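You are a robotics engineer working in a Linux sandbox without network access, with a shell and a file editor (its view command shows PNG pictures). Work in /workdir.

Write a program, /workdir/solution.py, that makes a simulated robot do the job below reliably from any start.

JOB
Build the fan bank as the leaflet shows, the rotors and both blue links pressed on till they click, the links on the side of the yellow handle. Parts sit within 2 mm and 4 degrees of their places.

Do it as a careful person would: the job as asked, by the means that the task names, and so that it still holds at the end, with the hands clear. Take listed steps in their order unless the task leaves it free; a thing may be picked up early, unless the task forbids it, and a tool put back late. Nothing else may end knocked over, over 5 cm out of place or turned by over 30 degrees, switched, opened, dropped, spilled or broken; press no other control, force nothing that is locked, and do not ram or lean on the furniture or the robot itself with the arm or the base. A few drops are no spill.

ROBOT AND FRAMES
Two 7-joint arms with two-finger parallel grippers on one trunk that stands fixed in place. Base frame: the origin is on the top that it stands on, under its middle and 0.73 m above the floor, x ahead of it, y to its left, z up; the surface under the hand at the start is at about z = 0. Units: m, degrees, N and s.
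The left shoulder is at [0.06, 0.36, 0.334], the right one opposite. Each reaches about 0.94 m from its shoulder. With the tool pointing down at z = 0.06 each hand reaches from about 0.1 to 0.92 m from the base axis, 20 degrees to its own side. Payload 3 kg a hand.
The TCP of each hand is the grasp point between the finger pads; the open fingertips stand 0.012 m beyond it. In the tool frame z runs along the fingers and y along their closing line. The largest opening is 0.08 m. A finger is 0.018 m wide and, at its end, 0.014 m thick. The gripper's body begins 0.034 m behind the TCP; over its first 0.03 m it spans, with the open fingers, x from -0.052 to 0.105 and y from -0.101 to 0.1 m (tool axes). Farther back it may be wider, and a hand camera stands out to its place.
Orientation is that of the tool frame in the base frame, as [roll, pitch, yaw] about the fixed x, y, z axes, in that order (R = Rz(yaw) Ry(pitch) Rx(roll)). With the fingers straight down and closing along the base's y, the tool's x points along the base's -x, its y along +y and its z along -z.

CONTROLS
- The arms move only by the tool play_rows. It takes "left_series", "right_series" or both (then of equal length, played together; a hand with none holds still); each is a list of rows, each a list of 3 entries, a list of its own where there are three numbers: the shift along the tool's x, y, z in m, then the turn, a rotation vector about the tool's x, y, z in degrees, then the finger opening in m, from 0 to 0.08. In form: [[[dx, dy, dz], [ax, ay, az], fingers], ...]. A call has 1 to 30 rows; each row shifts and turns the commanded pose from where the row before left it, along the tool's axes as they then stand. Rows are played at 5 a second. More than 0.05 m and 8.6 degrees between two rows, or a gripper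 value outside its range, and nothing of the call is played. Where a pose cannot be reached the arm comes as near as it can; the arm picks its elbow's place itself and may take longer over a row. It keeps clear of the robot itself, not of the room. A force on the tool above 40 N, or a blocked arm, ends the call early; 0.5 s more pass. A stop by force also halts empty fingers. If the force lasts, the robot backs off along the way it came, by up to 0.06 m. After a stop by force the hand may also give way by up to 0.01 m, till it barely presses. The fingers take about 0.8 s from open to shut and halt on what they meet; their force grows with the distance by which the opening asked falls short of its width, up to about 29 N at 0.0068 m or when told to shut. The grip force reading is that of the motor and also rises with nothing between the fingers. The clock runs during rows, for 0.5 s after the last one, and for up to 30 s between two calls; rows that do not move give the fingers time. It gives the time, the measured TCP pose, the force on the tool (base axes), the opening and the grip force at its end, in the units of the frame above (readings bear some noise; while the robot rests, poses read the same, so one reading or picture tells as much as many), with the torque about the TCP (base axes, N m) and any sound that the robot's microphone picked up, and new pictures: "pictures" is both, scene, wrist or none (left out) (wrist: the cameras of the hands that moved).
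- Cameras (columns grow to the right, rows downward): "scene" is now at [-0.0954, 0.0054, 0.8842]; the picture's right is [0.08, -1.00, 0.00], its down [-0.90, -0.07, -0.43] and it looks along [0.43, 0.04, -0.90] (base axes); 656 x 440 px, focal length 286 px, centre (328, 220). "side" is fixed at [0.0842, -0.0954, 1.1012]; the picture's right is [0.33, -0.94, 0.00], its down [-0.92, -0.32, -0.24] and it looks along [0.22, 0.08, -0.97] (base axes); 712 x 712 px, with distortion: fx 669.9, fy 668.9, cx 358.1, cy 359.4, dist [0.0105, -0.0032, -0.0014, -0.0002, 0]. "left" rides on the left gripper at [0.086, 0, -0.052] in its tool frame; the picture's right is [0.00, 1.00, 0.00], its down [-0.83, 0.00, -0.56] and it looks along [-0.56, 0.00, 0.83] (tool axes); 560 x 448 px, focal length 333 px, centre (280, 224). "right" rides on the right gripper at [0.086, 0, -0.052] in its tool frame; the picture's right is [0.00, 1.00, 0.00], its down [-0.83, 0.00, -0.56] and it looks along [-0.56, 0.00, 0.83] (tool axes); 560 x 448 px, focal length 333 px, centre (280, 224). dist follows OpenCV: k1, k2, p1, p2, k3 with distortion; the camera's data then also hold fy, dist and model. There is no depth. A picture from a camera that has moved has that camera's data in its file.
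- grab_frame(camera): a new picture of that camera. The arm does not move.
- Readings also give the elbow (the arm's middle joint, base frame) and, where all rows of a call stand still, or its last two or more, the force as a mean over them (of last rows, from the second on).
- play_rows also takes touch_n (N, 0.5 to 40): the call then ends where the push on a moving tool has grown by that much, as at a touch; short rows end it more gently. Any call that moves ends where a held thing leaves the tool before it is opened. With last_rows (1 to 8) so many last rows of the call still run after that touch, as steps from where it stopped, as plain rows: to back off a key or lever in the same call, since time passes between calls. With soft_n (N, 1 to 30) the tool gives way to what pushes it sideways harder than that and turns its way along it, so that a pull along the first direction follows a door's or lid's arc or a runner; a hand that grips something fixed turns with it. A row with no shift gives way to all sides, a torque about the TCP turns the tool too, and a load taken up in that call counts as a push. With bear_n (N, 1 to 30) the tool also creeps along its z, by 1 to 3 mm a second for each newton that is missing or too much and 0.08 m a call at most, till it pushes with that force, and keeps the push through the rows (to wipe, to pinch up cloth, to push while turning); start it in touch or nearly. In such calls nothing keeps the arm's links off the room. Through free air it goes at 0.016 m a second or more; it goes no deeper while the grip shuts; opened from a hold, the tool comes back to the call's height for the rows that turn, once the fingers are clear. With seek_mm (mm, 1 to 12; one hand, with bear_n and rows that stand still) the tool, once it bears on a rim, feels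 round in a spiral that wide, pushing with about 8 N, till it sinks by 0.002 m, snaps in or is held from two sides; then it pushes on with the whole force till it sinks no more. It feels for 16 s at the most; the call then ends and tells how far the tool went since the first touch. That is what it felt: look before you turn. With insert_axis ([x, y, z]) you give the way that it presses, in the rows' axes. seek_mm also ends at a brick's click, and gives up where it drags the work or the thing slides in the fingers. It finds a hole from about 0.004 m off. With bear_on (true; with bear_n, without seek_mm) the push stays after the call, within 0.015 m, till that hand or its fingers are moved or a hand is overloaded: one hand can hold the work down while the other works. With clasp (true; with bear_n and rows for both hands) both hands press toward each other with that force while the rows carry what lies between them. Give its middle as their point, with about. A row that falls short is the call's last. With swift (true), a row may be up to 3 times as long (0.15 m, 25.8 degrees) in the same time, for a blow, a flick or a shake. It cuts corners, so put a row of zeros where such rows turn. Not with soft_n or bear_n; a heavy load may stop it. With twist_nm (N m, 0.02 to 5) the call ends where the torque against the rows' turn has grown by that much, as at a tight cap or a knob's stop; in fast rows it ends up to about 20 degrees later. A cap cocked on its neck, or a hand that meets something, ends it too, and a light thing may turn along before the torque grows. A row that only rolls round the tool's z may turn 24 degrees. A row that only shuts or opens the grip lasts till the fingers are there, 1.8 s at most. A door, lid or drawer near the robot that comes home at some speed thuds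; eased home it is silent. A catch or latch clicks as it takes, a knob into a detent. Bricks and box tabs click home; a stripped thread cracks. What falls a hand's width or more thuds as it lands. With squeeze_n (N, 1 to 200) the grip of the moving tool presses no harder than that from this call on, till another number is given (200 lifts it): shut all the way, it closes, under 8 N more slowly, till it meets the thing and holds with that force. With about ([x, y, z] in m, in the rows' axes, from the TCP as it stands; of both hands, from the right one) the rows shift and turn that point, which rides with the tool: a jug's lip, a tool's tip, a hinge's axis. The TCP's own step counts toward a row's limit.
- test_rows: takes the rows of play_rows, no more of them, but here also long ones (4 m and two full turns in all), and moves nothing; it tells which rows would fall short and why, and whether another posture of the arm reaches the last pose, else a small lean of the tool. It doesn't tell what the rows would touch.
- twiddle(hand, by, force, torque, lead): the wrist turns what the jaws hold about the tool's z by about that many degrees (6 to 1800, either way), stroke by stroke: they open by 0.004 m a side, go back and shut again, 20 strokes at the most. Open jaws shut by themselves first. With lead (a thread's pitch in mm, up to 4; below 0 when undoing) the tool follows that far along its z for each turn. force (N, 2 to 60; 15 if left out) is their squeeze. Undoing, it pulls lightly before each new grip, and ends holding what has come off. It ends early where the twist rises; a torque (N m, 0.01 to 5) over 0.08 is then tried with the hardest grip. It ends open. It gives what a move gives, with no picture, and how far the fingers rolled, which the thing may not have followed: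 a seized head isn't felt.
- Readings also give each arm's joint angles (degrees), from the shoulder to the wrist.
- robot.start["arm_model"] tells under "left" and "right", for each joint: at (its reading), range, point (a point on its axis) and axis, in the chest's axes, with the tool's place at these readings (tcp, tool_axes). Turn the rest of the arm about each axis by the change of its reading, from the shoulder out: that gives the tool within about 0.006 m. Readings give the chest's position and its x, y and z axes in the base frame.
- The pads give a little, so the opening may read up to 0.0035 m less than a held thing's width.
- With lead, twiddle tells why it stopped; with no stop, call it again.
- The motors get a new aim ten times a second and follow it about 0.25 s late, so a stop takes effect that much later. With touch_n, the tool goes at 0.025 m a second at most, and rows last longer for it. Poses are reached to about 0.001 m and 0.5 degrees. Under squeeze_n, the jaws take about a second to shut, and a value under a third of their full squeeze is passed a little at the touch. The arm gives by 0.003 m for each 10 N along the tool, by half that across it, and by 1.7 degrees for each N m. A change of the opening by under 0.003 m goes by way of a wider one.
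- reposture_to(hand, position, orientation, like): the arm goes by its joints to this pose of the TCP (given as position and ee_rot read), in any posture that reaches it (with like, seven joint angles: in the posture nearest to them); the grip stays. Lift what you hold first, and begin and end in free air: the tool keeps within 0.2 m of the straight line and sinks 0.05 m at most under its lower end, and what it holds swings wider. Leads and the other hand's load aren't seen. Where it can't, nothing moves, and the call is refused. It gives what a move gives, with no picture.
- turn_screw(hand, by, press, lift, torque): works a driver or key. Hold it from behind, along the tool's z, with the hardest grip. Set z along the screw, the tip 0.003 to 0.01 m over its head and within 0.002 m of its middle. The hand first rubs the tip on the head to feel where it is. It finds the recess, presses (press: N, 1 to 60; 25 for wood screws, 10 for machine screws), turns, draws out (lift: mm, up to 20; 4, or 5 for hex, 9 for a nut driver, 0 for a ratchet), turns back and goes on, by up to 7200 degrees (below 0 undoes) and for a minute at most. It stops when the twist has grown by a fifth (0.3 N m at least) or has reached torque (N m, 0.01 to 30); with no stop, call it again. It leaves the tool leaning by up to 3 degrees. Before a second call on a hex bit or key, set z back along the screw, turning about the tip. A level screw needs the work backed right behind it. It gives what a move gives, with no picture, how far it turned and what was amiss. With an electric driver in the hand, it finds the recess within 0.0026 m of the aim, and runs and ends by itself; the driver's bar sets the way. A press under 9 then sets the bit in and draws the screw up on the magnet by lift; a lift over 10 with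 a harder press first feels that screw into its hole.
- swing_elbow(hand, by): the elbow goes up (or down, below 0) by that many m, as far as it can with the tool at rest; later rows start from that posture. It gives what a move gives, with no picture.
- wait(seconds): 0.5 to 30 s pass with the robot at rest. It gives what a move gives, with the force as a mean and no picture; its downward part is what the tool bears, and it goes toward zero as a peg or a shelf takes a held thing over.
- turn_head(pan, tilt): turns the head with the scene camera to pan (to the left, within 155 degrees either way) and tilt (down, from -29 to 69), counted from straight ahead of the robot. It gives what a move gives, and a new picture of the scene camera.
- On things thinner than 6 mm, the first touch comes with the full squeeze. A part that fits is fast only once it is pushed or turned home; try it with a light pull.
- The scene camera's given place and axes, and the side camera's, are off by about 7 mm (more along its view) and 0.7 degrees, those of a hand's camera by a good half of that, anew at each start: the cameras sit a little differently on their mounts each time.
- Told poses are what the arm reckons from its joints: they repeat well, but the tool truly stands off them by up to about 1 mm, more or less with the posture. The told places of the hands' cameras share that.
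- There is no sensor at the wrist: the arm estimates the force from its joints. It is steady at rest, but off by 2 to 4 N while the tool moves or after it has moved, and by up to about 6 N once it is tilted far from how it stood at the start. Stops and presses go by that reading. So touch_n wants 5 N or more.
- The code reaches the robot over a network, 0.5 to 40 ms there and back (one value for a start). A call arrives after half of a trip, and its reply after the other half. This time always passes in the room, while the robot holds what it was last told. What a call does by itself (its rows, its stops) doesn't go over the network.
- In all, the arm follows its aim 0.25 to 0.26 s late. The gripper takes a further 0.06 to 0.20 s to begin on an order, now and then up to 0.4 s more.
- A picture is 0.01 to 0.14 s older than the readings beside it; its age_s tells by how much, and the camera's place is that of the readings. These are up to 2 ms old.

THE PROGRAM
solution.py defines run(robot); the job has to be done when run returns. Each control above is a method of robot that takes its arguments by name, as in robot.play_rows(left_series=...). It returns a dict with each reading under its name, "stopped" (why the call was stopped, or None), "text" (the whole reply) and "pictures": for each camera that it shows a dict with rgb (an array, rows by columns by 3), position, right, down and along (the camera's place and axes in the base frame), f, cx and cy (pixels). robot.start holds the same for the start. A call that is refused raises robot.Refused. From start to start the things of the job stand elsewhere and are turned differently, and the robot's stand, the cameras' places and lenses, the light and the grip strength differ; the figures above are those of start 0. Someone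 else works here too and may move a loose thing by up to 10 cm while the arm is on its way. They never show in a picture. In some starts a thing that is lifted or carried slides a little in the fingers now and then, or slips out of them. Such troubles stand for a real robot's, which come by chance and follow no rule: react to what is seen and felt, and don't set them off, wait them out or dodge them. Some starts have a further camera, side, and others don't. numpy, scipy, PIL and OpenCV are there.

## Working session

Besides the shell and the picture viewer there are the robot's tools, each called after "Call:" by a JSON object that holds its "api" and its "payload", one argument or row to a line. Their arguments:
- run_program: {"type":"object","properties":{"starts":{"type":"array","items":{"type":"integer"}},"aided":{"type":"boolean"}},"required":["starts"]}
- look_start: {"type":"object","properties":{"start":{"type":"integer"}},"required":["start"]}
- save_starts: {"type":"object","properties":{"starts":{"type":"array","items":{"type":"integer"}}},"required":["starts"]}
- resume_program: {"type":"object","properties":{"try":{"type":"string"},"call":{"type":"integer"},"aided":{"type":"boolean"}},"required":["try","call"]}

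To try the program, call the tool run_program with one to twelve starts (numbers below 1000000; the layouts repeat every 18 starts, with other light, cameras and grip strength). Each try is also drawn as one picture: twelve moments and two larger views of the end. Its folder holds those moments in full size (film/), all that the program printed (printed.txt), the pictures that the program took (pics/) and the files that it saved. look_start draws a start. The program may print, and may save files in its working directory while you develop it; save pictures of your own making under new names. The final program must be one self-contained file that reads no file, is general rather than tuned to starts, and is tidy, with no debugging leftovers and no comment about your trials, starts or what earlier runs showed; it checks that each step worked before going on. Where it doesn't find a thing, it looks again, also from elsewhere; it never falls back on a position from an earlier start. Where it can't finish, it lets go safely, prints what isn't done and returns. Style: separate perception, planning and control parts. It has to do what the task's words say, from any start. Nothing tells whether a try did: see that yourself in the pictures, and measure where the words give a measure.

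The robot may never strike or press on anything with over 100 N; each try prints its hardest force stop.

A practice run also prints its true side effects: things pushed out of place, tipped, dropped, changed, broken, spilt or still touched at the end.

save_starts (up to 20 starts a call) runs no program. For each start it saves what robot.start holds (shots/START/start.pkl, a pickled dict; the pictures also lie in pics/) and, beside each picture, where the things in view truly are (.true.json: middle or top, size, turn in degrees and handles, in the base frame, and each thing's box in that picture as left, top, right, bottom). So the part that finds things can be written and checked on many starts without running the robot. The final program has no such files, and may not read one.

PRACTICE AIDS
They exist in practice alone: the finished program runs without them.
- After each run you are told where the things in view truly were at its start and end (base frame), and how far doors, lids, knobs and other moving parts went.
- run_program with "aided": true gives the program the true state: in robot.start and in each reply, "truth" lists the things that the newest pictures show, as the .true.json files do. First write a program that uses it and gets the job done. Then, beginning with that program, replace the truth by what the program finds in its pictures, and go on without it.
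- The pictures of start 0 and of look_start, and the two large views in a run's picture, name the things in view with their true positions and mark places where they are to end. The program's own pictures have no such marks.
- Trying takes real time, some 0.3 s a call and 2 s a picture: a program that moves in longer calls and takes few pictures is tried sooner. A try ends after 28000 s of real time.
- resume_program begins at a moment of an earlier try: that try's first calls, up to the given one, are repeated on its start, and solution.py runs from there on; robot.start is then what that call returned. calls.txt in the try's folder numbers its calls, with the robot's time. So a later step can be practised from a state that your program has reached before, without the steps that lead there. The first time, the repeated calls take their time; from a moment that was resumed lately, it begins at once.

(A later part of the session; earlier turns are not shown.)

```bash
cd /workdir && cat dev/p1_base.py dev/p2_parts.py dev/p3_edges.py
```

```text
import contextlib
import copy
import itertools

import cv2
import numpy as np
from scipy import ndimage
from scipy.spatial import ConvexHull
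from scipy.spatial.transform import Rotation

MM = 0.001
X, Y, Z = np.eye(3)


# ======================================================================================
# Geometry
# ======================================================================================

def unit(v):
    v = np.asarray(v, float)
    return v / np.maximum(np.linalg.norm(v, axis=-1, keepdims=True), 1e-12)


def dot(a, b):
    return np.sum(a * b, -1)


def apply(R, v):
    return np.einsum("...ij,...j->...i", R, v)


def spin(axis, angle):
    """Rotation matrices about a unit axis, for one angle or an array of angles in radians."""
    x, y, z = axis
    K = np.array([[0, -z, y], [z, 0, -x], [-y, x, 0]])
    a = np.asarray(angle, float)[..., None, None]
    return np.eye(3) + np.sin(a) * K + (1 - np.cos(a)) * (K @ K)


def turn(axis, degrees):
    return spin(axis, np.radians(degrees))


def wrap(degrees, period=360.0):
    return (degrees + period / 2) % period - period / 2


def heading(v):
    return np.degrees(np.arctan2(v[1], v[0]))


def angle_between(u, v):
    return np.degrees(np.arccos(np.clip(unit(u) @ unit(v), -1, 1)))


class Pose:
    """A rigid placement: position p and rotation matrix R."""

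    def __init__(self, p=(0, 0, 0), R=None):
        self.p = np.array(p, float)
        self.R = np.eye(3) if R is None else np.array(R, float)

    def __matmul__(self, other):
        return Pose(self.p + self.R @ other.p, self.R @ other.R)

    def __call__(self, points):
        return np.asarray(points, float) @ self.R.T + self.p

    def inv(self):
        return Pose(-self.R.T @ self.p, self.R.T)

    def shifted(self, by):
        return Pose(self.p + by, self.R)

    def raised(self, by):
        return self.shifted(by * Z)

    def nudged(self, step):
        """Shifted by step[:3] and turned about its own origin by the rotation vector step[3:]."""
        return Pose(self.p + step[:3], Rotation.from_rotvec(step[3:]).as_matrix() @ self.R)

    def step_to(self, other):
        return np.r_[other.p - self.p, Rotation.from_matrix(other.R @ self.R.T).as_rotvec()]

    def gap_to(self, other):
        """Distance in m and angle in degrees to another pose."""
        step = self.step_to(other)
        return np.linalg.norm(step[:3]), np.degrees(np.linalg.norm(step[3:]))

    @property
    def yaw(self):
        return heading(self.R[:, 0])

    @property
    def tilt(self):
        return angle_between(self.R[:, 2], Z)


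def level(p, yaw=0.0):
    return Pose(p, turn(Z, yaw))


def flattened(pose, z):
    return level((*pose.p[:2], z), pose.yaw)


def corners(xs, ys, zs):
    """Corners of a box whose bounds are given in mm."""
    return np.array(list(itertools.product(xs, ys, zs)), float) * MM


def bevelled(box, bevel):
    """Corners of a box whose edges are cut back by so many mm."""
    outer = np.array(box.bounds, float)
    inner = outer + [bevel, -bevel]
    return np.vstack([corners(*np.where(axis[:, None], outer, inner)) for axis in np.eye(3)])


def circle(radius, z, at=(0, 0), n=24):
    """Points of a level circle whose measures are given in mm."""
    a = np.arange(n) * 2 * np.pi / n
    return np.c_[at[0] + radius * np.cos(a), at[1] + radius * np.sin(a), np.full(n, z)] * MM


def lathe(profile, at=(0, 0), n=24):
    """Vertices of an upright solid of revolution; the profile lists (radius, z) in mm."""
    return np.vstack([circle(radius, z, at, n) for radius, z in profile])


class Solid:
    """A convex body, kept as its bounding planes."""

    def __init__(self, vertices):
        self.vertices = np.asarray(vertices, float)
        planes = np.unique(ConvexHull(self.vertices).equations.round(7), axis=0)
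        self.normals, self.offsets = planes[:, :3], planes[:, 3]

    def distance(self, points):
        """A lower bound of each point's distance, below zero inside."""
        return (points @ self.normals.T + self.offsets).max(-1)

    def hides(self, eye, points, margin):
        """Whether the sight line from the eye to each point passes through the body, grown by the margin."""
        start = self.normals @ eye + self.offsets - margin
        rate = (points - eye) @ self.normals.T
        t = -start / np.where(np.abs(rate) < 1e-12, 1e-12, rate)
        enter = np.where(rate < 0, t, -np.inf).max(1)
        leave = np.where(rate >= 0, t, np.inf).min(1)
        return (enter < leave) & (enter < 1) & (leave > 0)


class Box:
    """A box with bounds in mm along the axes of a pose, grown all round by a radius in mm."""

    def __init__(self, xs, ys, zs, radius=0.0, pose=Pose()):
        self.bounds, self.radius, self.pose = (xs, ys, zs), radius, pose

    def at(self, pose):
        return Box(*self.bounds, self.radius, pose @ self.pose)

    def corners(self):
        return self.pose(corners(*self.bounds))


class Obstacles:
    """A set of boxes that tells how far points are from the nearest of them."""

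    def __init__(self, boxes):
        bounds = np.array([box.bounds for box in boxes], float) * MM
        self.axes = np.concatenate([box.pose.R for box in boxes], 1)
        self.middles = np.array([box.pose.p @ box.pose.R for box in boxes]) + bounds.mean(2)
        self.halves = np.ptp(bounds, axis=2) / 2
        self.radii = np.array([box.radius for box in boxes]) * MM

    def distance(self, points):
        beyond = np.abs((points @ self.axes).reshape(*points.shape[:-1], -1, 3) - self.middles) - self.halves
        outside = np.sqrt((np.maximum(beyond, 0) ** 2).sum(-1))
        return (outside + np.minimum(beyond.max(-1), 0) - self.radii).min(-1)
# ======================================================================================
# The kit and the bench. Measures are in mm, in each thing's own frame.
# ======================================================================================

PITCH = 94.0                     # from one fan to the next
HOLE = 41.25                     # from a fan's middle to its corner holes, along x and y
SLOTS = (-PITCH, 0.0, PITCH)
HOLES = [(x, y) for x in (-HOLE, HOLE) for y in (-HOLE, HOLE)]
PINS = [(x, slot + y) for slot in SLOTS for x, y in HOLES]

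# The board's frame lies in the middle of its top, with x away from the robot.
BOARD_TOP = 14.0
BOARD = Box((-150, 150), (-410, 410), (-BOARD_TOP, 0))
RAILS = [Box((28, 150), (y - 6, y + 6), (0, 9)) for y in (-85, 85)]
STANDS = [level(np.array([105, y, 8]) * MM, 90) for y in (-195, -245)]
STAND = Box((-13, 13), (-8, 8), (-8, 0))
CARRIER_ON_BOARD = Pose(np.array([-60, 0, 5]) * MM)
LEAFLET_ON_BOARD = Pose(np.array([175, 0, -BOARD_TOP]) * MM)
TABLE = Box((-430, 390), (-620, 620), (-100, -BOARD_TOP))
WALLS = [Box((390, 900), (-2000, 2000), (-500, 2000)), Box((-2000, 2000), (-1200, -620), (-500, 2000))]

# The leaflet's frame lies in the middle of its front foot, from which it leans back.
LEAFLET = Box((0, 170), (-210, 210), (0, 305), pose=Pose(R=turn(Y, 30)))

# The carrier's frame lies on its plate in the middle of the pins, with x toward its lip.
CARRIER = [Box((-62, 54), (-152, 152), (-5, 0)), Box((39, 54), (-152, 152), (0, 15)),
           Box((-43.3, -39), (-138, 138), (0, 14.5))]

FINGER_REACH = 12.0              # of the fingertips beyond the tool's point
FINGER_HALF = 9.0


def tool_turn(yaw, lean=0.0):
    """The tool pointing down, leant about its closing line (above 0 lifts the camera) and turned about z."""
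    return turn(Z, yaw) @ turn(Y, lean) @ np.diag([-1.0, 1.0, -1.0])


def grip_at(x, y, floor, yaw, lean):
    """The tool over the point x, y of a part, with the lowest edge of its fingertips at the height floor."""
    depth = FINGER_REACH * np.cos(np.radians(lean)) + FINGER_HALF * abs(np.sin(np.radians(lean)))
    return Pose(np.array([x, y, floor + depth]) * MM, tool_turn(yaw, lean))


class Kind:
    """One kind of loose part.

    boxes is its bulk. The fingers meet it over the point grip, down to the height given third, where it is
    width wide, come at it with that opening and carry it with squeeze newtons. grip_yaws are the tool's turns
    that hold it, and turns those about its own z that leave it the same. seats are its places on the carrier,
    the last entry mm of the way to them are guided by pins or a hub, and clicks tells whether it snaps in there.
    """

    def __init__(self, name, boxes, grip, width, opening, squeeze, grip_yaws, turns, seats, entry, clicks):
        self.name, self.boxes, self.grip, self.grip_yaws, self.turns = name, boxes, grip, grip_yaws, turns
        self.squeeze = squeeze
        self.width, self.opening, self.entry, self.clicks = width * MM, opening * MM, entry * MM, clicks
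        self.seats = [level(np.array(seat[:3]) * MM, seat[3]) for seat in seats]
        self.radius = 0.7 * np.linalg.norm(self.points()[:, :2], axis=1).max() / MM

    def points(self):
        return np.vstack([box.corners() for box in self.boxes])


ALL_ROUND = tuple(range(0, 360, 30))

# Its frame lies on the plate in the middle of the holes, with x away from the handle.
FILTER = Kind("dust filter", [Box((-48, 48), (-144, 144), (-3, 0)), Box((-60, -48), (-25, 25), (-3, 15))],
              grip=(-54, 0, 2.5), width=50, opening=64, squeeze=200, grip_yaws=(0, 180), turns=(0,),
              seats=[(0, 0, 3, 0)], entry=14.5, clicks=False)

# Its frame lies in the middle of its top. It is held by the hub.
HOUSING = Kind("housing", [Box((-46, 46), (-46, 46), (-25, 0))],
               grip=(0, 0, -19.5), width=24, opening=37, squeeze=200, grip_yaws=ALL_ROUND, turns=(0, 90, 180, 270),
               seats=[(0, slot, 28, 0) for slot in SLOTS], entry=11.5, clicks=False)

# Its frame lies in the middle of its label.
ROTOR = Kind("rotor", [Box((-16, 16), (-16, 16), (-20, 0))]
             + [Box((-38, 38), (-17, 17), (-20, -8), pose=level((0, 0, 0), yaw)) for yaw in range(0, 180, 45)],
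             grip=(0, 0, -6.8), width=32, opening=45, squeeze=12, grip_yaws=ALL_ROUND, turns=ALL_ROUND,
             seats=[(0, slot, 27, 0) for slot in SLOTS], entry=21, clicks=True)

# Its frame lies between the roots of its pins, with x along their row and z away from their tips.
LINK_PIN = 5.75
LINK = Kind("link", [Box((-13, 13), (-4.5, 4.5), (0, 13)), Box((-7.4, 7.4), (-1.6, 1.6), (-7, 0))],
            grip=(0, 0, 2.5), width=26, opening=37, squeeze=8, grip_yaws=(90, 270), turns=(0, 180),
            seats=[(-HOLE, y, 28, 90) for y in (-PITCH / 2, PITCH / 2)], entry=7, clicks=True)

KINDS = (FILTER, HOUSING, ROTOR, LINK)


class Part:
    """A part as last seen."""

    def __init__(self, kind, pose):
        self.kind, self.pose = kind, pose

    def boxes(self):
        return [box.at(self.pose) for box in self.kind.boxes]

    def is_like(self, other):
        """Whether both are sightings of the same part."""
        return self.kind is other.kind and self.pose.gap_to(other.pose)[0] < min(0.6 * self.kind.width, 0.02)

    def shift_to(self, pose):
        """How far the part's body moves at most on going to a pose in which it would look as in this one."""
        points = self.kind.boxes[0].corners()
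        turns = [heading(pose.R.T @ self.pose.R[:, 0])] if self.kind is ROTOR else self.kind.turns
        return min(np.linalg.norm(pose(level((0, 0, 0), yaw)(points)) - self.pose(points), axis=1).max()
                   for yaw in turns)


class Bench:
    """What is known of the bench: where its fixtures and the loose parts are, and which seats are filled."""

    def __init__(self, board, leaflet_on_board):
        self.leaflet_on_board = flattened(leaflet_on_board, -BOARD_TOP * MM)
        self.board = flattened(board, BOARD_TOP * MM)
        self.carrier = self.board @ CARRIER_ON_BOARD
        self.loose = []
        self.fitted = []             # the kind and the index of each filled seat

    def note_carrier(self, pose):
        self.carrier = flattened(pose, self.carrier.p[2])

    @property
    def leaflet(self):
        return self.board @ self.leaflet_on_board

    def seat(self, kind, index):
        return self.carrier @ kind.seats[index]

    def open_seats(self, kind):
        return [index for index in range(len(kind.seats)) if (kind, index) not in self.fitted]

    def loose_of(self, kind):
        return [part for part in self.loose if part.kind is kind]

    def fitted_parts(self):
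        return [Part(kind, self.seat(kind, index)) for kind, index in self.fitted]

    def large_things(self):
        return [box.at(self.board) for box in WALLS] + [LEAFLET.at(self.leaflet)]

    def fixtures(self):
        on_board = (TABLE, BOARD, *RAILS, *(STAND.at(stand) for stand in STANDS))
        return [box.at(self.board) for box in on_board] + [box.at(self.carrier) for box in CARRIER]

    def small_things(self, but=None, within=None):
        """All that lies on the table, but for one part and any round part whose middle is near a point."""
        boxes = self.fixtures()
        for part in self.loose + self.fitted_parts():
            around = (within is not None and part.kind in (HOUSING, ROTOR)
                      and np.linalg.norm((part.pose.p - within)[:2]) < 0.02)
            if part is not but and not around:
                boxes += part.boxes()
        return Obstacles(boxes)

    def floors_near(self, point, radius):
        """The heights of what a part with that radius in mm may rest on at this point."""
        things = Obstacles(self.fixtures() + [box for part in self.fitted_parts() for box in part.boxes()])
        heights = np.arange(70) * MM
        rings = np.linspace(0, radius, 2 + int(radius / 10))
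        probes = point * [1, 1, 0] + np.vstack([circle(ring, 0, n=8) for ring in rings])
        inside = things.distance(probes[:, None] + heights[:, None] * Z) < 0.5 * MM
        return np.unique((inside * heights).max(1))
# ======================================================================================
# Perception: pictures, and fitting the edges of a model to them
# ======================================================================================

CHANNELS = {
    "r": lambda r, g, b: r,
    "g": lambda r, g, b: g,
    "b": lambda r, g, b: b,
    "light": lambda r, g, b: (r + g + b) / 3,
    "white": lambda r, g, b: np.minimum(r, b),
    "red": lambda r, g, b: r - 0.7 * g - 0.3 * b,
    "blue": lambda r, g, b: b - np.maximum(r, g),
    "yellow": lambda r, g, b: (r + g) / 2 - b,
    "gold": lambda r, g, b: np.minimum(r, 1.25 * g) - 1.5 * b,
    "pink": lambda r, g, b: (r + b) / 2 - g,
    "teal": lambda r, g, b: g - r,
}

# The first and last hue in degrees, and the least saturation.
COLOURS = {"teal": (155, 202, 0.22), "blue": (207, 250, 0.33), "pale blue": (209, 250, 0.13),
           "yellow": (40, 65, 0.55), "pale yellow": (43, 65, 0.33), "red": (345, 381, 0.45)}

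# The share of a model's visible outlines that a picture must bear out: to find the thing, to confirm it where
# it was put, and to follow it where it has just been seen.
GOOD_SHARE, FAIR_SHARE, WEAK_SHARE = 0.55, 0.45, 0.33


class View:
    """One picture with the pose of its camera and the bodies that block its sight."""

    def __init__(self, picture, camera=None, blockers=()):
        self.rgb = np.asarray(picture["rgb"])
        self.camera = camera or told_camera(picture)
        self.focal = np.array([picture["f"], picture.get("fy", picture["f"])], float)
        self.centre = np.array([picture["cx"], picture["cy"]], float) - 0.5
        self.dist = np.array(picture.get("dist", np.zeros(5)), float)
        self.blockers = list(blockers)
        self._channels = {}

    def blocked_by(self, blockers):
        """The same view with more bodies in its way, each a pose and a solid."""
        view = copy.copy(self)
        view.blockers = self.blockers + blockers
        return view

    def within(self, frame):
        """The same view for poses that are given in this frame."""
        view, back = copy.copy(self), frame.inv()
        view.camera, view.blockers = back @ self.camera, [(back @ pose, solid) for pose, solid in self.blockers]
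        return view

    def channel(self, name):
        if name not in self._channels:
            mixed = CHANNELS[name](*cv2.split(self.rgb.astype(np.float32)))
            self._channels[name] = cv2.GaussianBlur(mixed, (0, 0), 0.7)
        return self._channels[name]

    def mask(self, colour):
        first, last, least = COLOURS[colour]
        smooth = cv2.GaussianBlur(self.rgb.astype(np.float32) / 255, (0, 0), 0.8)
        hue, saturation, value = cv2.split(cv2.cvtColor(smooth, cv2.COLOR_RGB2HSV))
        return ((hue - first) % 360 < last - first) & (saturation > least) & (value > 0.1)

    def depth(self, points):
        return self.camera.inv()(points)[..., 2]

    def project(self, points, camera=None):
        local = (camera or self.camera).inv()(points)
        depth = np.maximum(local[..., 2], 1e-3)
        x, y = local[..., 0] / depth, local[..., 1] / depth
        if self.dist.any():
            k1, k2, p1, p2, k3 = self.dist
            r2 = np.minimum(x * x + y * y, 2.0)
            gain = 1 + r2 * (k1 + r2 * (k2 + r2 * k3))
            x, y = (x * gain + 2 * p1 * x * y + p2 * (r2 + 2 * x * x),
                    y * gain + 2 * p2 * x * y + p1 * (r2 + 2 * y * y))
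        return np.stack([x, y], -1) * self.focal + self.centre

    def rays(self, pixels):
        K = np.array([[self.focal[0], 0, self.centre[0]], [0, self.focal[1], self.centre[1]], [0, 0, 1]])
        flat = cv2.undistortPoints(np.asarray(pixels, float).reshape(-1, 1, 2), K, self.dist)[:, 0]
        return unit(np.c_[flat, np.ones(len(flat))] @ self.camera.R.T)

    def on_plane(self, pixels, z):
        rays = self.rays(pixels)
        return self.camera.p + rays * ((z - self.camera.p[2]) / np.minimum(rays[:, 2:], -1e-3))

    def sees(self, points, border=3.0):
        pixels = self.project(points)
        seen = np.all((pixels > border) & (pixels < np.array(self.rgb.shape[1::-1]) - 1 - border), 1)
        for pose, solid in self.blockers:
            back = pose.inv()
            seen &= ~solid.hides(back(self.camera.p), back(points), 1.0 * MM)
        return seen

    def sample(self, channel, pixels):
        return ndimage.map_coordinates(self.channel(channel), [pixels[..., 1], pixels[..., 0]],
                                       order=1, mode="nearest")


def told_camera(picture):
    axes = np.stack([picture["right"], picture["down"], picture["along"]], 1)
    return Pose(picture["position"], Rotation.from_matrix(axes).as_matrix())


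class Outline:
    """The outline of a convex cloud of model points, along which a colour channel steps.

    sign is 1 where the channel is higher inside and -1 where it is lower. Of "this or that" channel the steeper
    step counts, and with no channel any step.
    keep picks the stretches that can be trusted; behind lists solids of the same part that may hide it.
    """

    def __init__(self, vertices, channel=None, sign=1, keep=None, behind=(), spacing=3.0):
        self.vertices, self.channel, self.sign = vertices, channel, sign
        self.keep, self.behind, self.spacing = keep, behind, spacing

    def at(self, pose):
        """The same outline in a frame in which its part has this pose."""
        behind = [Solid(pose(solid.vertices)) for solid in self.behind]
        keep = self.keep and (lambda points: self.keep(pose.inv()(points)))
        return Outline(pose(self.vertices), self.channel, self.sign, keep, behind, self.spacing)

    def unsigned(self):
        return Outline(self.vertices, None, 1, self.keep, self.behind, self.spacing)

    def hidden_by(self, solids):
        return Outline(self.vertices, self.channel, self.sign, self.keep, [*self.behind, *solids], self.spacing)

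    def trace(self, view, pose):
        """Visible points of the outline, in the part's frame, with their outward normals in the picture."""
        world = pose(self.vertices)
        if view.depth(world).min() < 0.005:
            return np.zeros((0, 3)), np.zeros((0, 2))
        pixels = view.project(world)
        ring = cv2.convexHull(pixels.astype(np.float32), returnPoints=False)[:, 0]
        after = np.roll(ring, -1)
        sides = pixels[after] - pixels[ring]
        ends = np.r_[0, np.cumsum(np.linalg.norm(sides, axis=1))]
        count = int(np.clip(ends[-1] / self.spacing, 12, 300))
        at = (np.arange(count) + 0.5) * ends[-1] / count
        k = np.clip(np.searchsorted(ends, at) - 1, 0, len(ring) - 1)
        share = ((at - ends[k]) / np.maximum(ends[k + 1] - ends[k], 1e-9))[:, None]
        points = self.vertices[ring[k]] * (1 - share) + self.vertices[after[k]] * share
        normals = unit(sides[k][:, ::-1] * [1, -1])
        eye = pose.inv()(view.camera.p)
        seen = view.sees(pose(points))
        for solid in self.behind:
            seen &= ~solid.hides(eye, points, 0.5 * MM)
        if self.keep:
            seen &= self.keep(points)
        return points[seen], normals[seen]


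def find_steps(view, outline, pixels, normals, reach):
    """Offset along each normal to the outline's colour step within reach, and how steep that step is."""
    offsets = np.arange(-reach - 1.5, reach + 1.51, 0.5)
    lines = pixels[:, None] + normals[:, None] * offsets[:, None]
    across = normals[:, None, ::-1] * [1, -1]

    def fall(channel):
        profile = sum(view.sample(channel, lines + side * across) for side in (-0.7, 0, 0.7)) / 3
        return (profile[:, :-4] - profile[:, 4:]) / 2

    if outline.channel:
        slope = np.max([outline.sign * fall(channel) for channel in outline.channel.split(" or ")], 0)
    else:
        slope = np.sqrt(sum(fall(channel) ** 2 for channel in "rgb") / 3)
    offsets = offsets[2:-2]
    inner = slope[:, 1:-1]
    peaks = np.where((inner >= slope[:, :-2]) & (inner >= slope[:, 2:]), inner, 0)
    best = (np.sqrt(np.maximum(peaks, 0)) / (1 + (offsets[1:-1] / reach) ** 2)).argmax(1)
    rows = np.arange(len(best))
    a, b, c = (slope[rows, best + i] for i in range(3))
    fine = np.clip(0.5 * (a - c) / np.minimum(a - 2 * b + c, -1e-6), -0.5, 0.5)
    return offsets[best + 1] + 0.5 * fine, peaks[rows, best]


class Matches:
    """Points of a model's outlines, each with the place in a picture where its edge was found."""

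    def __init__(self, view, outlines, pose, reach):
        self.view = view
        parts = [(np.zeros((0, 3)), np.zeros((0, 2)), np.zeros((0, 2)), np.zeros(0))]
        for outline in outlines:
            points, normals = outline.trace(view, pose)
            if len(points):
                pixels = view.project(pose(points))
                offset, steepness = find_steps(view, outline, pixels, normals, reach)
                parts.append((points, normals, pixels + normals * offset[:, None],
                              np.clip((steepness - 1.5) / 4.0, 0, 1)))
        self.points, self.normals, self.found, self.weights = map(np.concatenate, zip(*parts))

    def misses(self, pose, camera=None):
        """By how many pixels each point misses its edge."""
        return dot(self.view.project(pose(self.points), camera) - self.found, self.normals)


class Fit:
    """A model's pose with the share of its visible outlines that the picture bears out, to about slack pixels."""

    def __init__(self, view, outlines, pose, slack=1.1):
        matches = Matches(view, outlines, pose, round(1.6 * slack))
        self.pose = pose
        self.support = np.sqrt(matches.weights) * np.exp(-(matches.misses(pose) / slack) ** 2)
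        self.share = self.support.sum() / max(len(self.support), 40)
        self.good = self.share > GOOD_SHARE


def spread(shift, height, tilt, yaw):
    """How far a guess may be off: sideways and up in mm, in tilt and yaw in degrees."""
    return np.r_[np.array([shift, shift, height]) * MM, np.radians([tilt, tilt, yaw])]


def robust_step(misses, weights, drift, doubt, reach):
    """The change of the unknowns that brings misses(change) near zero, leaving out stray edges.

    drift is how far the unknowns have come from their guess, and doubt how far that guess may be off.
    """
    count = len(doubt)
    base = misses(np.zeros(count))
    J = np.stack([(misses(1e-5 * e) - base) / 1e-5 for e in np.eye(count)], 1)
    prior, step = np.diag(1 / doubt ** 2), np.zeros(count)
    for cut in np.array([1.5, 1.0, 0.7, 0.6]) * reach:
        trust = weights * np.maximum(1 - ((base + J @ step) / cut) ** 2, 0) ** 2
        step = -np.linalg.solve(J.T @ (J * trust[:, None]) + prior, J.T @ (trust * base) + prior @ drift)
    return step


def fit_model(view, outlines, guess, doubt, reaches=(8, 5, 3, 2, 2), start=None):
    """Pull a model's outlines onto the picture's edges, looking for them so many pixels away in each round."""
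    pose = start or guess
    for reach in reaches:
        matches = Matches(view, outlines, pose, reach)
        pose = pose.nudged(robust_step(lambda step: matches.misses(pose.nudged(step)), matches.weights,
                                       guess.step_to(pose), doubt, reach))
    return Fit(view, outlines, pose)


def best_fit(view, outlines, guesses, doubt):
    """Fit from many guesses, going on with the better ones after each stage."""
    field = [(guess, None) for guess in guesses]
    for reaches in ((10, 6), (5, 3), (3, 2, 2)):
        field = [(guess, fit_model(view, outlines, guess, doubt, reaches, fit and fit.pose)) for guess, fit in field]
        field = sorted(field, key=lambda entry: -entry[1].share)[:max(3, len(field) // 3)]
    return field[0][1]
```

```bash
cd /workdir && cat dev/p4_find.py dev/p5_arm.py
```

```text
# ======================================================================================
# Perception: what the things look like
# ======================================================================================

def patches(mask):
    """The middles and the areas in pixels of a mask's patches."""
    _, _, stats, middles = cv2.connectedComponentsWithStats(mask.astype(np.uint8), connectivity=4)
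    return middles[1:], stats[1:, cv2.CC_STAT_AREA]


def by_colour(colour, least, most):
    """A finder of the pixels amid patches of that colour, full or pale, with an area between these in square mm."""
    def find(view, _table):
        found = []
        for shade in (colour, "pale " + colour):
            pixels, areas = patches(view.mask(shade))
            for pixel, area in zip(pixels[areas > 15], areas[areas > 15]):
                scale = view.depth(view.on_plane([pixel], 0.025)[0]) / view.focal[0] / MM
                if least < area * scale ** 2 < most and all(np.hypot(*(pixel - p)) * scale > 4 for p in found):
                    found.append(pixel)
        return found[:8]
    return find


def by_ring(channel, radius, height, cell, least):
    """A finder of the pixels amid level rings at about that height, across which the channel rises outward.

    It looks at the table from straight above, in cells that many mm wide, and lets the edges vote.
    """
    cells = round(radius / cell)
    span = np.arange(-cells - 4, cells + 5)
    across = np.stack(np.meshgrid(span, span, indexing="ij"), -1)
    ring = np.exp(-((np.linalg.norm(across, axis=-1) - radius / cell) / 1.5) ** 2)
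    kernel = np.float32(unit(across) * (ring / ring.sum())[..., None])

    def find(view, table):
        xs, ys = np.meshgrid(*(np.arange(*bounds, cell) for bounds in table.bounds[:2]), indexing="ij")
        grid = table.pose(np.stack([xs, ys, np.full(xs.shape, height - BOARD_TOP)], -1) * MM)
        pixels = np.float32(view.project(grid))
        flat = cv2.remap(view.channel(channel), pixels, None, cv2.INTER_LINEAR, borderMode=cv2.BORDER_REPLICATE)
        slope = np.stack(np.gradient(cv2.GaussianBlur(flat, (0, 0), 1.0)), -1)
        slope /= np.linalg.norm(slope, axis=-1, keepdims=True) + 3.0
        votes = sum(cv2.filter2D(slope[..., k], -1, kernel[..., k]) for k in (0, 1))
        peaks = (votes > least) & (votes == ndimage.maximum_filter(votes, 2 * cells))
        return pixels[peaks][np.argsort(-votes[peaks])[:8]]
    return find


class Look:
    """How a kind of part shows in pictures.

    The finder gives pixels where its point mark may be. It may rest in any of the attitudes, turned by any of the
    yaws; doubt tells how far such a guess may be off. solids are the bodies with which it hides other things.
    held are its outlines about the point where it is gripped. In the fingers anything may be behind it, so only
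    those in the steady channels keep their sign there.
    """

    def __init__(self, kind, outlines, solids, finder, mark, yaws, doubt, steady=(), attitudes=(np.eye(3),)):
        self.outlines, self.solids, self.pivot = outlines, solids, Pose(np.array(kind.grip) * MM)
        self.held = [(outline if outline.channel in steady else outline.unsigned()).at(self.pivot.inv())
                     for outline in outlines]
        self.finder, self.mark = finder, np.array(mark) * MM
        self.yaws, self.doubt, self.attitudes = yaws, doubt, attitudes
        self.resting_doubt = np.minimum(doubt, spread(5, 0.15, 0.15, 15))


def filter_look():
    plate, handle = Solid(FILTER.boxes[0].corners()), Solid(bevelled(FILTER.boxes[1], 0.9))
    outlines = [Outline(plate.vertices, "g or teal", -1, behind=[handle], spacing=6),
                Outline(handle.vertices, "yellow", 1, behind=[Solid(plate.vertices + 2 * MM * X)], spacing=4)]
    outlines += [Outline(circle(2.5, 0, at), "light", -1, behind=[handle], spacing=1.5) for at in PINS]
    return Look(FILTER, outlines, [plate, handle], by_colour("yellow", 200, 2500), (-54, 0, 8),
                range(0, 360, 15), spread(6, 3, 2, 8), steady=("yellow",))


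def housing_look():
    body = np.vstack([lathe([(3, 0), (3, -25)], (x, y), 16) for x in (-43, 43) for y in (-43, 43)])
    outlines = [Outline(body, "white", 1, keep=lambda points: points[:, 2] > -0.5 * MM),
                Outline(body, spacing=5, keep=lambda points: points[:, 2] <= -0.5 * MM),
                Outline(circle(43.75, 0, n=72), "white", -1),
                Outline(lathe([(12, -21), (12, -13), (9.7, -10)], n=36), "red", 1)]
    outlines += [Outline(circle(2.15, 0, at), "white", -1, spacing=1.5) for at in HOLES]
    return Look(HOUSING, outlines, [Solid(HOUSING.points())], by_ring("white", 43.75, 35, 2.0, 0.27), (0, 0, 0),
                range(0, 90, 15), spread(5, 6, 8, 10), steady=("red",))


def rotor_look():
    outlines = [Outline(circle(11.15, 0, n=48), "pink", -1, spacing=1.5),
                Outline(lathe([(15.2, 0), (16, -0.8)], n=48))]
    solids = [Solid(lathe([(16, 0), (16, -20)])), Solid(lathe([(42, -8), (42, -20)]))]
    return Look(ROTOR, outlines, solids, by_ring("pink", 11.15, 32, 1.2, 0.36), (0, 0, 0), (0,),
                spread(5, 1.5, 2, 0.01), steady=("pink",))


def link_look():
    body = Solid(bevelled(LINK.boxes[0], 0.8))
    pins = [Solid(lathe([(1.5, 0), (1.5, -4.5), (0.6, -6.7)], (x, 0), 12)) for x in (-LINK_PIN, LINK_PIN)]
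    outlines = [Outline(body.vertices, "blue", 1, behind=pins, spacing=1.5)]
    outlines += [Outline(pin.vertices, "gold", 1, behind=[body], spacing=1.5) for pin in pins]
    return Look(LINK, outlines, [Solid(LINK.points())], by_colour("blue", 60, 750), (0, 0, 6.5), range(0, 360, 30),
                spread(3, 0.6, 1.5, 15), attitudes=(np.eye(3), turn(X, 90), turn(X, 180), turn(Y, 90)))


LOOKS = {FILTER: filter_look(), HOUSING: housing_look(), ROTOR: rotor_look(), LINK: link_look()}

BOARD_OUTLINES = [Outline(corners(*BOARD.bounds[:2], (0,)), "teal", 1)]
LEAFLET_OUTLINES = [Outline(LEAFLET.pose(corners((0,), *LEAFLET.bounds[1:])), "white", 1)]
PIN_OUTLINES = [Outline(lathe([(1.9, 0), (1.9, 11.5), (1.05, 14.5)], at, 16), "red", 1, spacing=2,
                        keep=lambda points: points[:, 2] > 3.5 * MM) for at in PINS]
PLATE_OUTLINE = Outline(corners((-61.7, 54), (-151.2, 151.2), (-2.4, 0)), "teal", -1, spacing=8,
                        keep=lambda points: points[:, 0] < 40 * MM)
STAND_OUTLINES = [Outline(corners((x - 2, x + 2), (-8, 8), (-8, 0)), "teal", -1, spacing=2) for x in (-11, 0, 11)]
NEAR_SLACK = 2.4                 # pixels by which the rounded edges of a held part may be off
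LEAFLET_SOLID = Solid(LEAFLET.corners())
LIP_SOLID = Solid(corners((49, 54), (-152, 152), (0, 11)))
SOCKET_SOLID = Solid(corners((-9, 9), (-2.5, 2.5), (-9, -1.2)))      # hides the pins of a link in its seat


def blockers_of(*parts):
    return [(part.pose, solid) for part in parts for solid in LOOKS[part.kind].solids]


def finger_blockers(tool, opening):
    half = opening / MM / 2
    return [(tool, Solid(np.vstack([corners((-9.5, 9.5), (side * (half - 1), side * (half + 15)), (-7, 12)),
                                    corners((-11, 11), (side * (half + 10), side * (half + 28)), (-37,))])))
            for side in (-1, 1)]


# ======================================================================================
# Perception: finding and measuring the things
# ======================================================================================

def find_bench(view):
    """The board and the leaflet behind it in a picture of the whole table, or None."""
    teal = ndimage.binary_opening(view.mask("teal"), iterations=2)
    if teal.sum() < 500:
        return None
    points = view.on_plane(np.argwhere(teal)[:, ::-1], BOARD_TOP * MM)
    (x, y), (width, height), yaw = cv2.minAreaRect(np.float32(points[:, :2]))
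    rough = level((x, y, BOARD_TOP * MM), wrap(yaw + 90 * (width > height), 180))
    sideways = [Pose(y * MM * Y) for y in range(-120, 121, 20)]
    board = best_fit(view, BOARD_OUTLINES, [rough @ shift for shift in sideways], spread(30, 10, 0.7, 3))
    guesses = [board.pose @ LEAFLET_ON_BOARD @ shift.shifted(x * MM * X) for x in (0, 30) for shift in sideways]
    leaflet = best_fit(view, LEAFLET_OUTLINES, guesses, spread(20, 2, 0.5, 5))
    if min(board.share, leaflet.share) < 0.4:
        return None
    return Bench(board.pose, board.pose.inv() @ leaflet.pose)


def find_pins(view, carrier):
    """The carrier's pose by its pins, from a guess that may be some centimetres off, or None."""
    middles, areas = patches(view.mask("red"))
    middles = middles[(areas > 8) & (areas < 900)]
    pins = carrier(np.c_[PINS, np.full(len(PINS), 7)] * MM)
    expected = view.project(pins)[view.sees(pins)]
    shifts = (middles[:, None] - expected).reshape(-1, 2)
    shifts = shifts[np.linalg.norm(shifts, axis=1) < 60]
    if len(shifts) == 0:
        return None
    apart = np.linalg.norm(shifts[:, None, None] + expected[:, None] - middles, axis=-1).min(2)
    shifts = shifts[np.argsort(np.minimum(apart, 10).sum(1))[:6]] / view.focal * view.depth(carrier.p)
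    fit = best_fit(view, PIN_OUTLINES, [carrier.shifted(view.camera.R[:, :2] @ shift) for shift in shifts],
                   spread(15, 15, 2, 3))
    return fit.pose if fit.good else None


def calibrate(sightings, carrier):
    """A correction to a hand camera's mount and the carrier's pose, from views of the pins and their pose in each."""
    matches = [Matches(view, PIN_OUTLINES, pose, 2) for view, pose in sightings]
    weights = np.concatenate([match.weights for match in matches])
    doubt = np.r_[spread(30, 0.03, 0.02, 0.1), spread(1, 1, 0.2, 0.2)]
    found = np.zeros(12)

    def misses(step):
        pose, mount = carrier.nudged((found + step)[:6]), Pose().nudged((found + step)[6:])
        return np.concatenate([match.misses(pose, match.view.camera @ mount) for match in matches])

    for reach in (200, 40, 10, 6, 6):
        found += robust_step(misses, weights, found, doubt, reach)
    return Pose().nudged(found[6:]), carrier.nudged(found[:6])


def resting_guesses(view, pixel, kind, floors):
    """The poses in which a part rests on one of the floors and shows its mark at the pixel."""
    look = LOOKS[kind]
    for floor, attitude, yaw in itertools.product(floors, look.attitudes, look.yaws):
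        R = turn(Z, yaw) @ attitude
        height = floor - ((kind.points() - look.mark) @ R[2]).min()
        yield Pose(view.on_plane([pixel], height)[0] - R @ look.mark, R)


def seated_guesses(view, pixel, kind, bench):
    """The poses in which a part is in a seat, wholly or partly, and shows its mark near the pixel."""
    poses = [bench.seat(kind, index).raised(share * kind.entry)
             for index in range(len(kind.seats)) for share in (0, 0.25, 0.5)]
    marks = [pose(LOOKS[kind].mark) for pose in poses]
    return [pose for pose, mark in zip(poses, marks) if np.linalg.norm(view.on_plane([pixel], mark[2]) - mark) < 0.01]


def spot(view, kind, bench):
    """The parts of one kind that a picture shows on the table, other than those that are fitted."""
    look, parts = LOOKS[kind], []
    table = TABLE.at(bench.board)
    view = view.blocked_by([(bench.leaflet, LEAFLET_SOLID)])
    for pixel in look.finder(view, table):
        point = view.on_plane([pixel], 0.025)
        if Obstacles([table]).distance(point)[0] < 0.03 and view.sees(point)[0]:
            guesses = list(resting_guesses(view, pixel, kind, bench.floors_near(point[0], kind.radius)))
            fit = refine(view, kind, bench, guesses + seated_guesses(view, pixel, kind, bench))
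            part = Part(kind, fit.pose)
            if fit.good and not any(part.is_like(other) for other in parts + bench.fitted_parts()):
                parts.append(part)
    return parts


def take_stock(view, bench, kinds):
    """Bring the list of loose parts of these kinds up to date with a picture."""
    for kind in kinds:
        if bench.open_seats(kind):
            seen = spot(view, kind, bench)
            gone = [part for part in bench.loose_of(kind) if any(part.is_like(other) for other in seen)
                    or view.sees(part.pose(kind.points()), border=10).all()]
            bench.loose = [part for part in bench.loose if part not in gone] + seen


def at_rest(view, pose, kind, bench):
    """Level poses that look about like this one: with the part's pins or its body on a floor, or else as high as it."""
    axis = np.abs(pose.R[2]).argmax()
    R = Rotation.align_vectors([Z], [np.sign(pose.R[2, axis]) * pose.R[:, axis]])[0].as_matrix() @ pose.R
    drops = [pose.p[2] - floor + (points @ R[2]).min() for floor in bench.floors_near(pose.p, kind.radius)
             for points in (kind.points(), kind.boxes[0].corners())]
    least = min((drop for drop in drops if abs(drop) < 2.5 * MM), default=0.0)
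    sight = pose.p - view.camera.p
    return [Pose(pose.p - sight * drop / sight[2], R)
            for drop in {least, *(drop for drop in drops if 2.5 * MM < abs(drop) < 9 * MM)}]


def refine(view, kind, bench, guesses):
    """The best fit of a part from these guesses; one that has it lie at rest is preferred."""
    look = LOOKS[kind]
    if kind is LINK and not bench.open_seats(HOUSING):
        view = view.blocked_by([(bench.carrier @ seat, SOCKET_SOLID) for seat in LINK.seats])
    free = best_fit(view, look.outlines, guesses, look.doubt)
    if free.share > 0.4:
        fits = [fit_model(view, look.outlines, pose, look.resting_doubt, (5, 3, 2, 2))
                for pose in at_rest(view, free.pose, kind, bench)]
        resting = max(fits, key=lambda fit: fit.share - 8 * abs(fit.pose.p[2] - free.pose.p[2]))
        if resting.share > free.share - 0.12:
            return resting
    return free


def measure(view, part, bench, least=GOOD_SHARE):
    """The pose of a part that lies about where it was last seen, or None."""
    fit = refine(view, part.kind, bench, [part.pose] + [part.pose.shifted(shift) for shift in circle(4, 0, n=6)])
    return fit.pose if fit.share > least else None


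def follow(view, part, bench):
    """The pose of a part that has just been measured, or None. Its height and tilt stand unless they fit badly."""
    look = LOOKS[part.kind]
    fit = fit_model(view, look.outlines, part.pose, look.resting_doubt)
    return fit.pose if fit.good else measure(view, part, bench, WEAK_SHARE)


def measure_hold(view, tool, load):
    """The pose of a held part in the tool's frame, or None. It may have slid down the pads or turned in them."""
    look = LOOKS[load.kind]
    pads = Pose(R=turn(Y, np.degrees(np.arctan2(-tool.R[2, 0], -tool.R[2, 2]))))      # its z leads down along them
    view, guess = view.within(tool @ pads), pads.inv() @ load.pose @ look.pivot
    doubt = 0.15 * np.r_[MM, MM, MM, np.full(3, 1 / load.kind.radius)]
    fit = Fit(view, look.held, fit_model(view, look.held, guess, doubt, (10, 6, 5, 3, 3, 2, 2)).pose, NEAR_SLACK)
    moved = guess.gap_to(fit.pose)[0] > 0.8 * MM
    if moved or fit.share < 0.7:
        turns = [angle * Y for angle in (0, -5, 5, -12, 12)]
        turns += [angle * Z for angle in (-4, 4, -9, 9, -15, 15) if load.kind is HOUSING]
        slides = [guess.nudged(np.r_[z * MM * Z, np.radians(twist)]) for z in (-2, 0, 2, 4, 6, 8) for twist in turns]
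        slid = Fit(view, look.held, best_fit(view, look.held, slides, doubt * [2, 1, 8, 2, 3, 4]).pose, NEAR_SLACK)
        gain = slid.share - fit.share - 1.5e-4 * load.kind.radius * guess.gap_to(slid.pose)[1]
        if gain > (-0.04 if moved else 0.12) and slid.support.sum() > 0.9 * fit.support.sum():
            fit = slid
    return pads @ fit.pose @ look.pivot.inv() if fit.good else None


def carrier_outlines(fitted):
    """The outlines of the carrier's plate, its free pins and the housings on it, with these seats filled."""
    bodies = {key: [Solid(key[0].seats[key[1]](solid.vertices)) for solid in LOOKS[key[0]].solids] for key in fitted}

    def others(*but):
        return [LIP_SOLID] + [solid for key, solids in bodies.items() if key not in but for solid in solids]

    outlines = [PLATE_OUTLINE.hidden_by(others()[1:])]
    outlines += [pin.hidden_by(others((FILTER, 0))) for k, pin in enumerate(PIN_OUTLINES)
                 if (HOUSING, k // len(HOLES)) not in fitted]
    outlines += [outline.at(HOUSING.seats[index]).hidden_by(others((HOUSING, index), (FILTER, 0)))
                 for kind, index in fitted if kind is HOUSING for outline in LOOKS[HOUSING].outlines]
    return outlines


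def measure_carrier(view, fitted, guess, doubt):
    """The carrier's pose where it is about as guessed, or None where too little of it shows."""
    fit = fit_model(view, carrier_outlines(fitted), guess, doubt, (6, 4, 3, 2, 2))
    return fit.pose if fit.good else None


def find_carrier(view, fitted, guess):
    """The carrier's pose, though it may have been shifted by some centimetres, or None."""
    outlines, doubt = carrier_outlines(fitted), spread(4, 1, 0.3, 2)
    fit = fit_model(view, outlines, guess, doubt, (6, 4, 3, 2, 2))
    if fit.share < 0.7:
        steps = np.arange(-112, 113, 14) * MM
        guesses = [guess @ level((x, y, 0), yaw) for x in steps for y in steps for yaw in (-12, 0, 12)]
        plates = [fit_model(view, [PLATE_OUTLINE], guess, spread(10, 0.1, 0.1, 8), (14, 6)) for guess in guesses]
        plates = [plate.pose for plate in sorted(plates, key=lambda plate: -plate.support.sum())[:12]]
        nearby = [guess.shifted(shift) for radius in (5, 10) for shift in circle(radius, 0, n=radius + 1)]
        fit = max(fit, best_fit(view, outlines, plates + nearby, doubt), key=lambda one: one.good * one.support.sum())
    return fit.pose if fit.good else None


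def measure_stand(view, guess, doubt):
    fit = fit_model(view, STAND_OUTLINES, guess, doubt, (6, 4, 3, 2, 2))
    return fit.pose if fit.good else None


def is_seated(view, bench, kind, index, carrier):
    """Whether a picture shows a part of that kind in its seat on the carrier, which is about where it is said."""
    fitted = [key for key in bench.fitted if key != (kind, index)]
    carrier = measure_carrier(view, fitted + [(kind, index)], carrier, spread(1, 0.7, 0.2, 0.4)) or carrier
    over = [Part(other, carrier @ other.seats[k]) for other, k in fitted if KINDS.index(other) >= KINDS.index(kind)]
    seated = Part(kind, carrier @ kind.seats[index])
    pose = measure(view.blocked_by(blockers_of(*over)), seated, bench, FAIR_SHARE)
    return pose is not None and seated.shift_to(pose) < 2.2 * MM
# ======================================================================================
# Planning: the arm's kinematics and shape
# ======================================================================================

def angle_about(axis, u, v):
    """The angle about the axis that takes u to v."""
    return np.arctan2(dot(np.cross(u, v), axis), dot(u, v) - dot(u, axis) * dot(v, axis))


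def angles_for_dot(axis, u, v, value):
    """Both angles by which u turns about the axis till its dot product with v is value (nan if none)."""
    along = dot(u, axis) * dot(v, axis)
    a, b = dot(u, v) - along, dot(np.cross(axis, u), v)
    with np.errstate(invalid="ignore", divide="ignore"):
        half = np.arccos((value - along) / np.hypot(a, b))
    return np.arctan2(b, a) + half, np.arctan2(b, a) - half


# Balls that cover each link: (joint at whose point it is measured, x, y, z, radius) in mm, with the arm
# upright at zero readings, x ahead and y toward the other arm.
LINK_BALLS = [
    [(1, 0, 0, -160, 66), (1, 0, -15, -100, 66), (1, 0, -25, 0, 66), (1, 0, -75, 0, 62)],
    [(1, 0, 25, 0, 66), (1, 0, 75, 0, 62), (1, 0, 25, 90, 66), (1, 0, 0, 160, 64)],
    [(2, 0, 0, -90, 64), (2, 40, 30, -45, 62), (3, 0, 60, 0, 60), (3, 0, 20, 0, 60)],
    [(3, 0, -20, 0, 60), (3, 0, -60, 0, 60), (3, -45, -30, 45, 62), (3, -82, 0, 95, 64)],
    [(4, 0, 0, -220, 64), (4, 0, 45, -170, 55), (4, 0, 80, -120, 45), (4, 0, 88, -65, 46), (4, 0, 75, 0, 58)],
    [(4, 0, 0, 0, 56), (4, -45, 0, 0, 56), (4, -88, 0, -40, 52), (4, -88, 0, 20, 54)],
    [(6, 0, 0, -30, 54), (6, 0, 62, -35, 30), (6, 0, -62, -35, 30), (6, -55, 0, -28, 18)],
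]


class Chain:
    """Forward and closed-form inverse kinematics of one arm, and the balls that cover it."""

    def __init__(self, model, chest):
        self.at, self.range = np.radians(model["at"]), np.radians(model["range"])
        self.point = chest(model["point"])
        self.axis = unit(np.array(model["axis"]) @ chest.R.T)
        self.tool = chest @ Pose(model["tcp"], Rotation.from_matrix(np.array(model["tool_axes"]).T).as_matrix())
        upright = self.frames(np.zeros((1, 7)))
        joints = [R[0] @ p + t[0] for p, (R, t) in zip(self.point, upright)]
        inward = np.array([1, -np.sign(joints[0][1]), 1]) * MM
        self.balls = [(np.array([joints[b[0]] + inward * b[1:4] for b in link]) - t[0]) @ R[0]
                      for link, (R, t) in zip(LINK_BALLS, upright)]
        self.radii = np.array([b[4] for link in LINK_BALLS for b in link]) * MM
        self.link_of = np.array([k for k, link in enumerate(LINK_BALLS) for _ in link])

    def frames(self, q):
        """For each link, the rotations and shifts that take it from the model's posture to the postures q."""
        R, t, out = np.eye(3), np.zeros(3), []
        for k in range(7):
            step = spin(self.axis[k], q[:, k] - self.at[k])
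            t = t + apply(R, self.point[k] - step @ self.point[k])
            R = R @ step
            out.append((R, t))
        return out

    def tool_of(self, frames):
        R, t = frames[-1]
        return R @ self.tool.p + t, R @ self.tool.R

    def balls_of(self, frames):
        return np.concatenate([b @ R.transpose(0, 2, 1) + t[:, None] for b, (R, t) in zip(self.balls, frames)], 1)

    def pose(self, q):
        p, R = self.tool_of(self.frames(q[None]))
        return Pose(p[0], R[0])

    def jacobian(self, frames):
        tcp, _ = self.tool_of(frames)
        axes = np.stack([R @ a for a, (R, _) in zip(self.axis, frames)], 1)
        points = np.stack([R @ p + t for p, (R, t) in zip(self.point, frames)], 1)
        return np.concatenate([np.cross(axes, tcp[:, None] - points), axes], 2).transpose(0, 2, 1)

    def track(self, q, pose):
        """Follow a nearby pose with the least motion of the joints; gives postures, their frames and misses."""
        for _ in range(3):
            frames = self.frames(q)
            p, R = self.tool_of(frames)
            error = np.c_[pose.p - p, 0.5 * np.cross(R, pose.R, axis=-2).sum(-1)]
            if np.abs(error).max() < 1e-4:
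                break
            J = self.jacobian(frames)
            pull = np.linalg.solve(J @ J.transpose(0, 2, 1) + 1e-5 * np.eye(6), error[..., None])
            q = q + np.clip((J.transpose(0, 2, 1) @ pull)[..., 0], -0.4, 0.4)
        return q, frames, np.linalg.norm(error, axis=1)

    def margins(self, q):
        """How far each joint is from its nearer end, in degrees."""
        return np.degrees(np.minimum(q - self.range[:, 0], self.range[:, 1] - q))

    def postures(self, pose, step=3.0):
        """The postures that reach the pose, for readings of the last joint that many degrees apart."""
        a, P = self.axis, self.point
        d7 = np.arange(*self.range[6], np.radians(step)) - self.at[6]
        G7 = pose.R @ self.tool.R.T
        G6 = G7 @ spin(a[6], -d7)
        wrist = pose.p + G7 @ (P[6] - self.tool.p) + G6 @ (P[5] - P[6]) - P[1]
        fore, upper = P[5] - P[3], P[1] - P[3]
        wrist_in_6 = apply(G6.transpose(0, 2, 1), wrist)
        found = []
        for d4 in angles_for_dot(a[3], fore, upper, (fore @ fore + upper @ upper - dot(wrist, wrist)) / 2):
            R4 = spin(a[3], d4)
            wrist_in_4 = apply(R4.transpose(0, 2, 1), R4 @ fore - upper)
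            for d6 in angles_for_dot(a[5], wrist_in_6, a[4], wrist_in_4 @ a[4]):
                R6 = spin(a[5], d6)
                d5 = angle_about(a[4], apply(R6, wrist_in_6), wrist_in_4)
                G3 = G6 @ (R4 @ spin(a[4], d5) @ R6).transpose(0, 2, 1)
                for d2 in angles_for_dot(a[1], a[2], a[0], G3 @ a[2] @ a[0]):
                    R2 = spin(a[1], d2)
                    d1 = angle_about(a[0], R2 @ a[2], G3 @ a[2])
                    R3 = (spin(a[0], d1) @ R2).transpose(0, 2, 1) @ G3
                    found.append(np.stack([d1, d2, angle_about(a[2], a[1], R3 @ a[1]), d4, d5, d6, d7], 1))
        middle = self.range.mean(1)
        q = wrap(np.concatenate(found) + self.at - middle, 2 * np.pi) + middle
        q = q[np.isfinite(q).all(1)]
        return q[self.margins(q).min(1) > 0]
```

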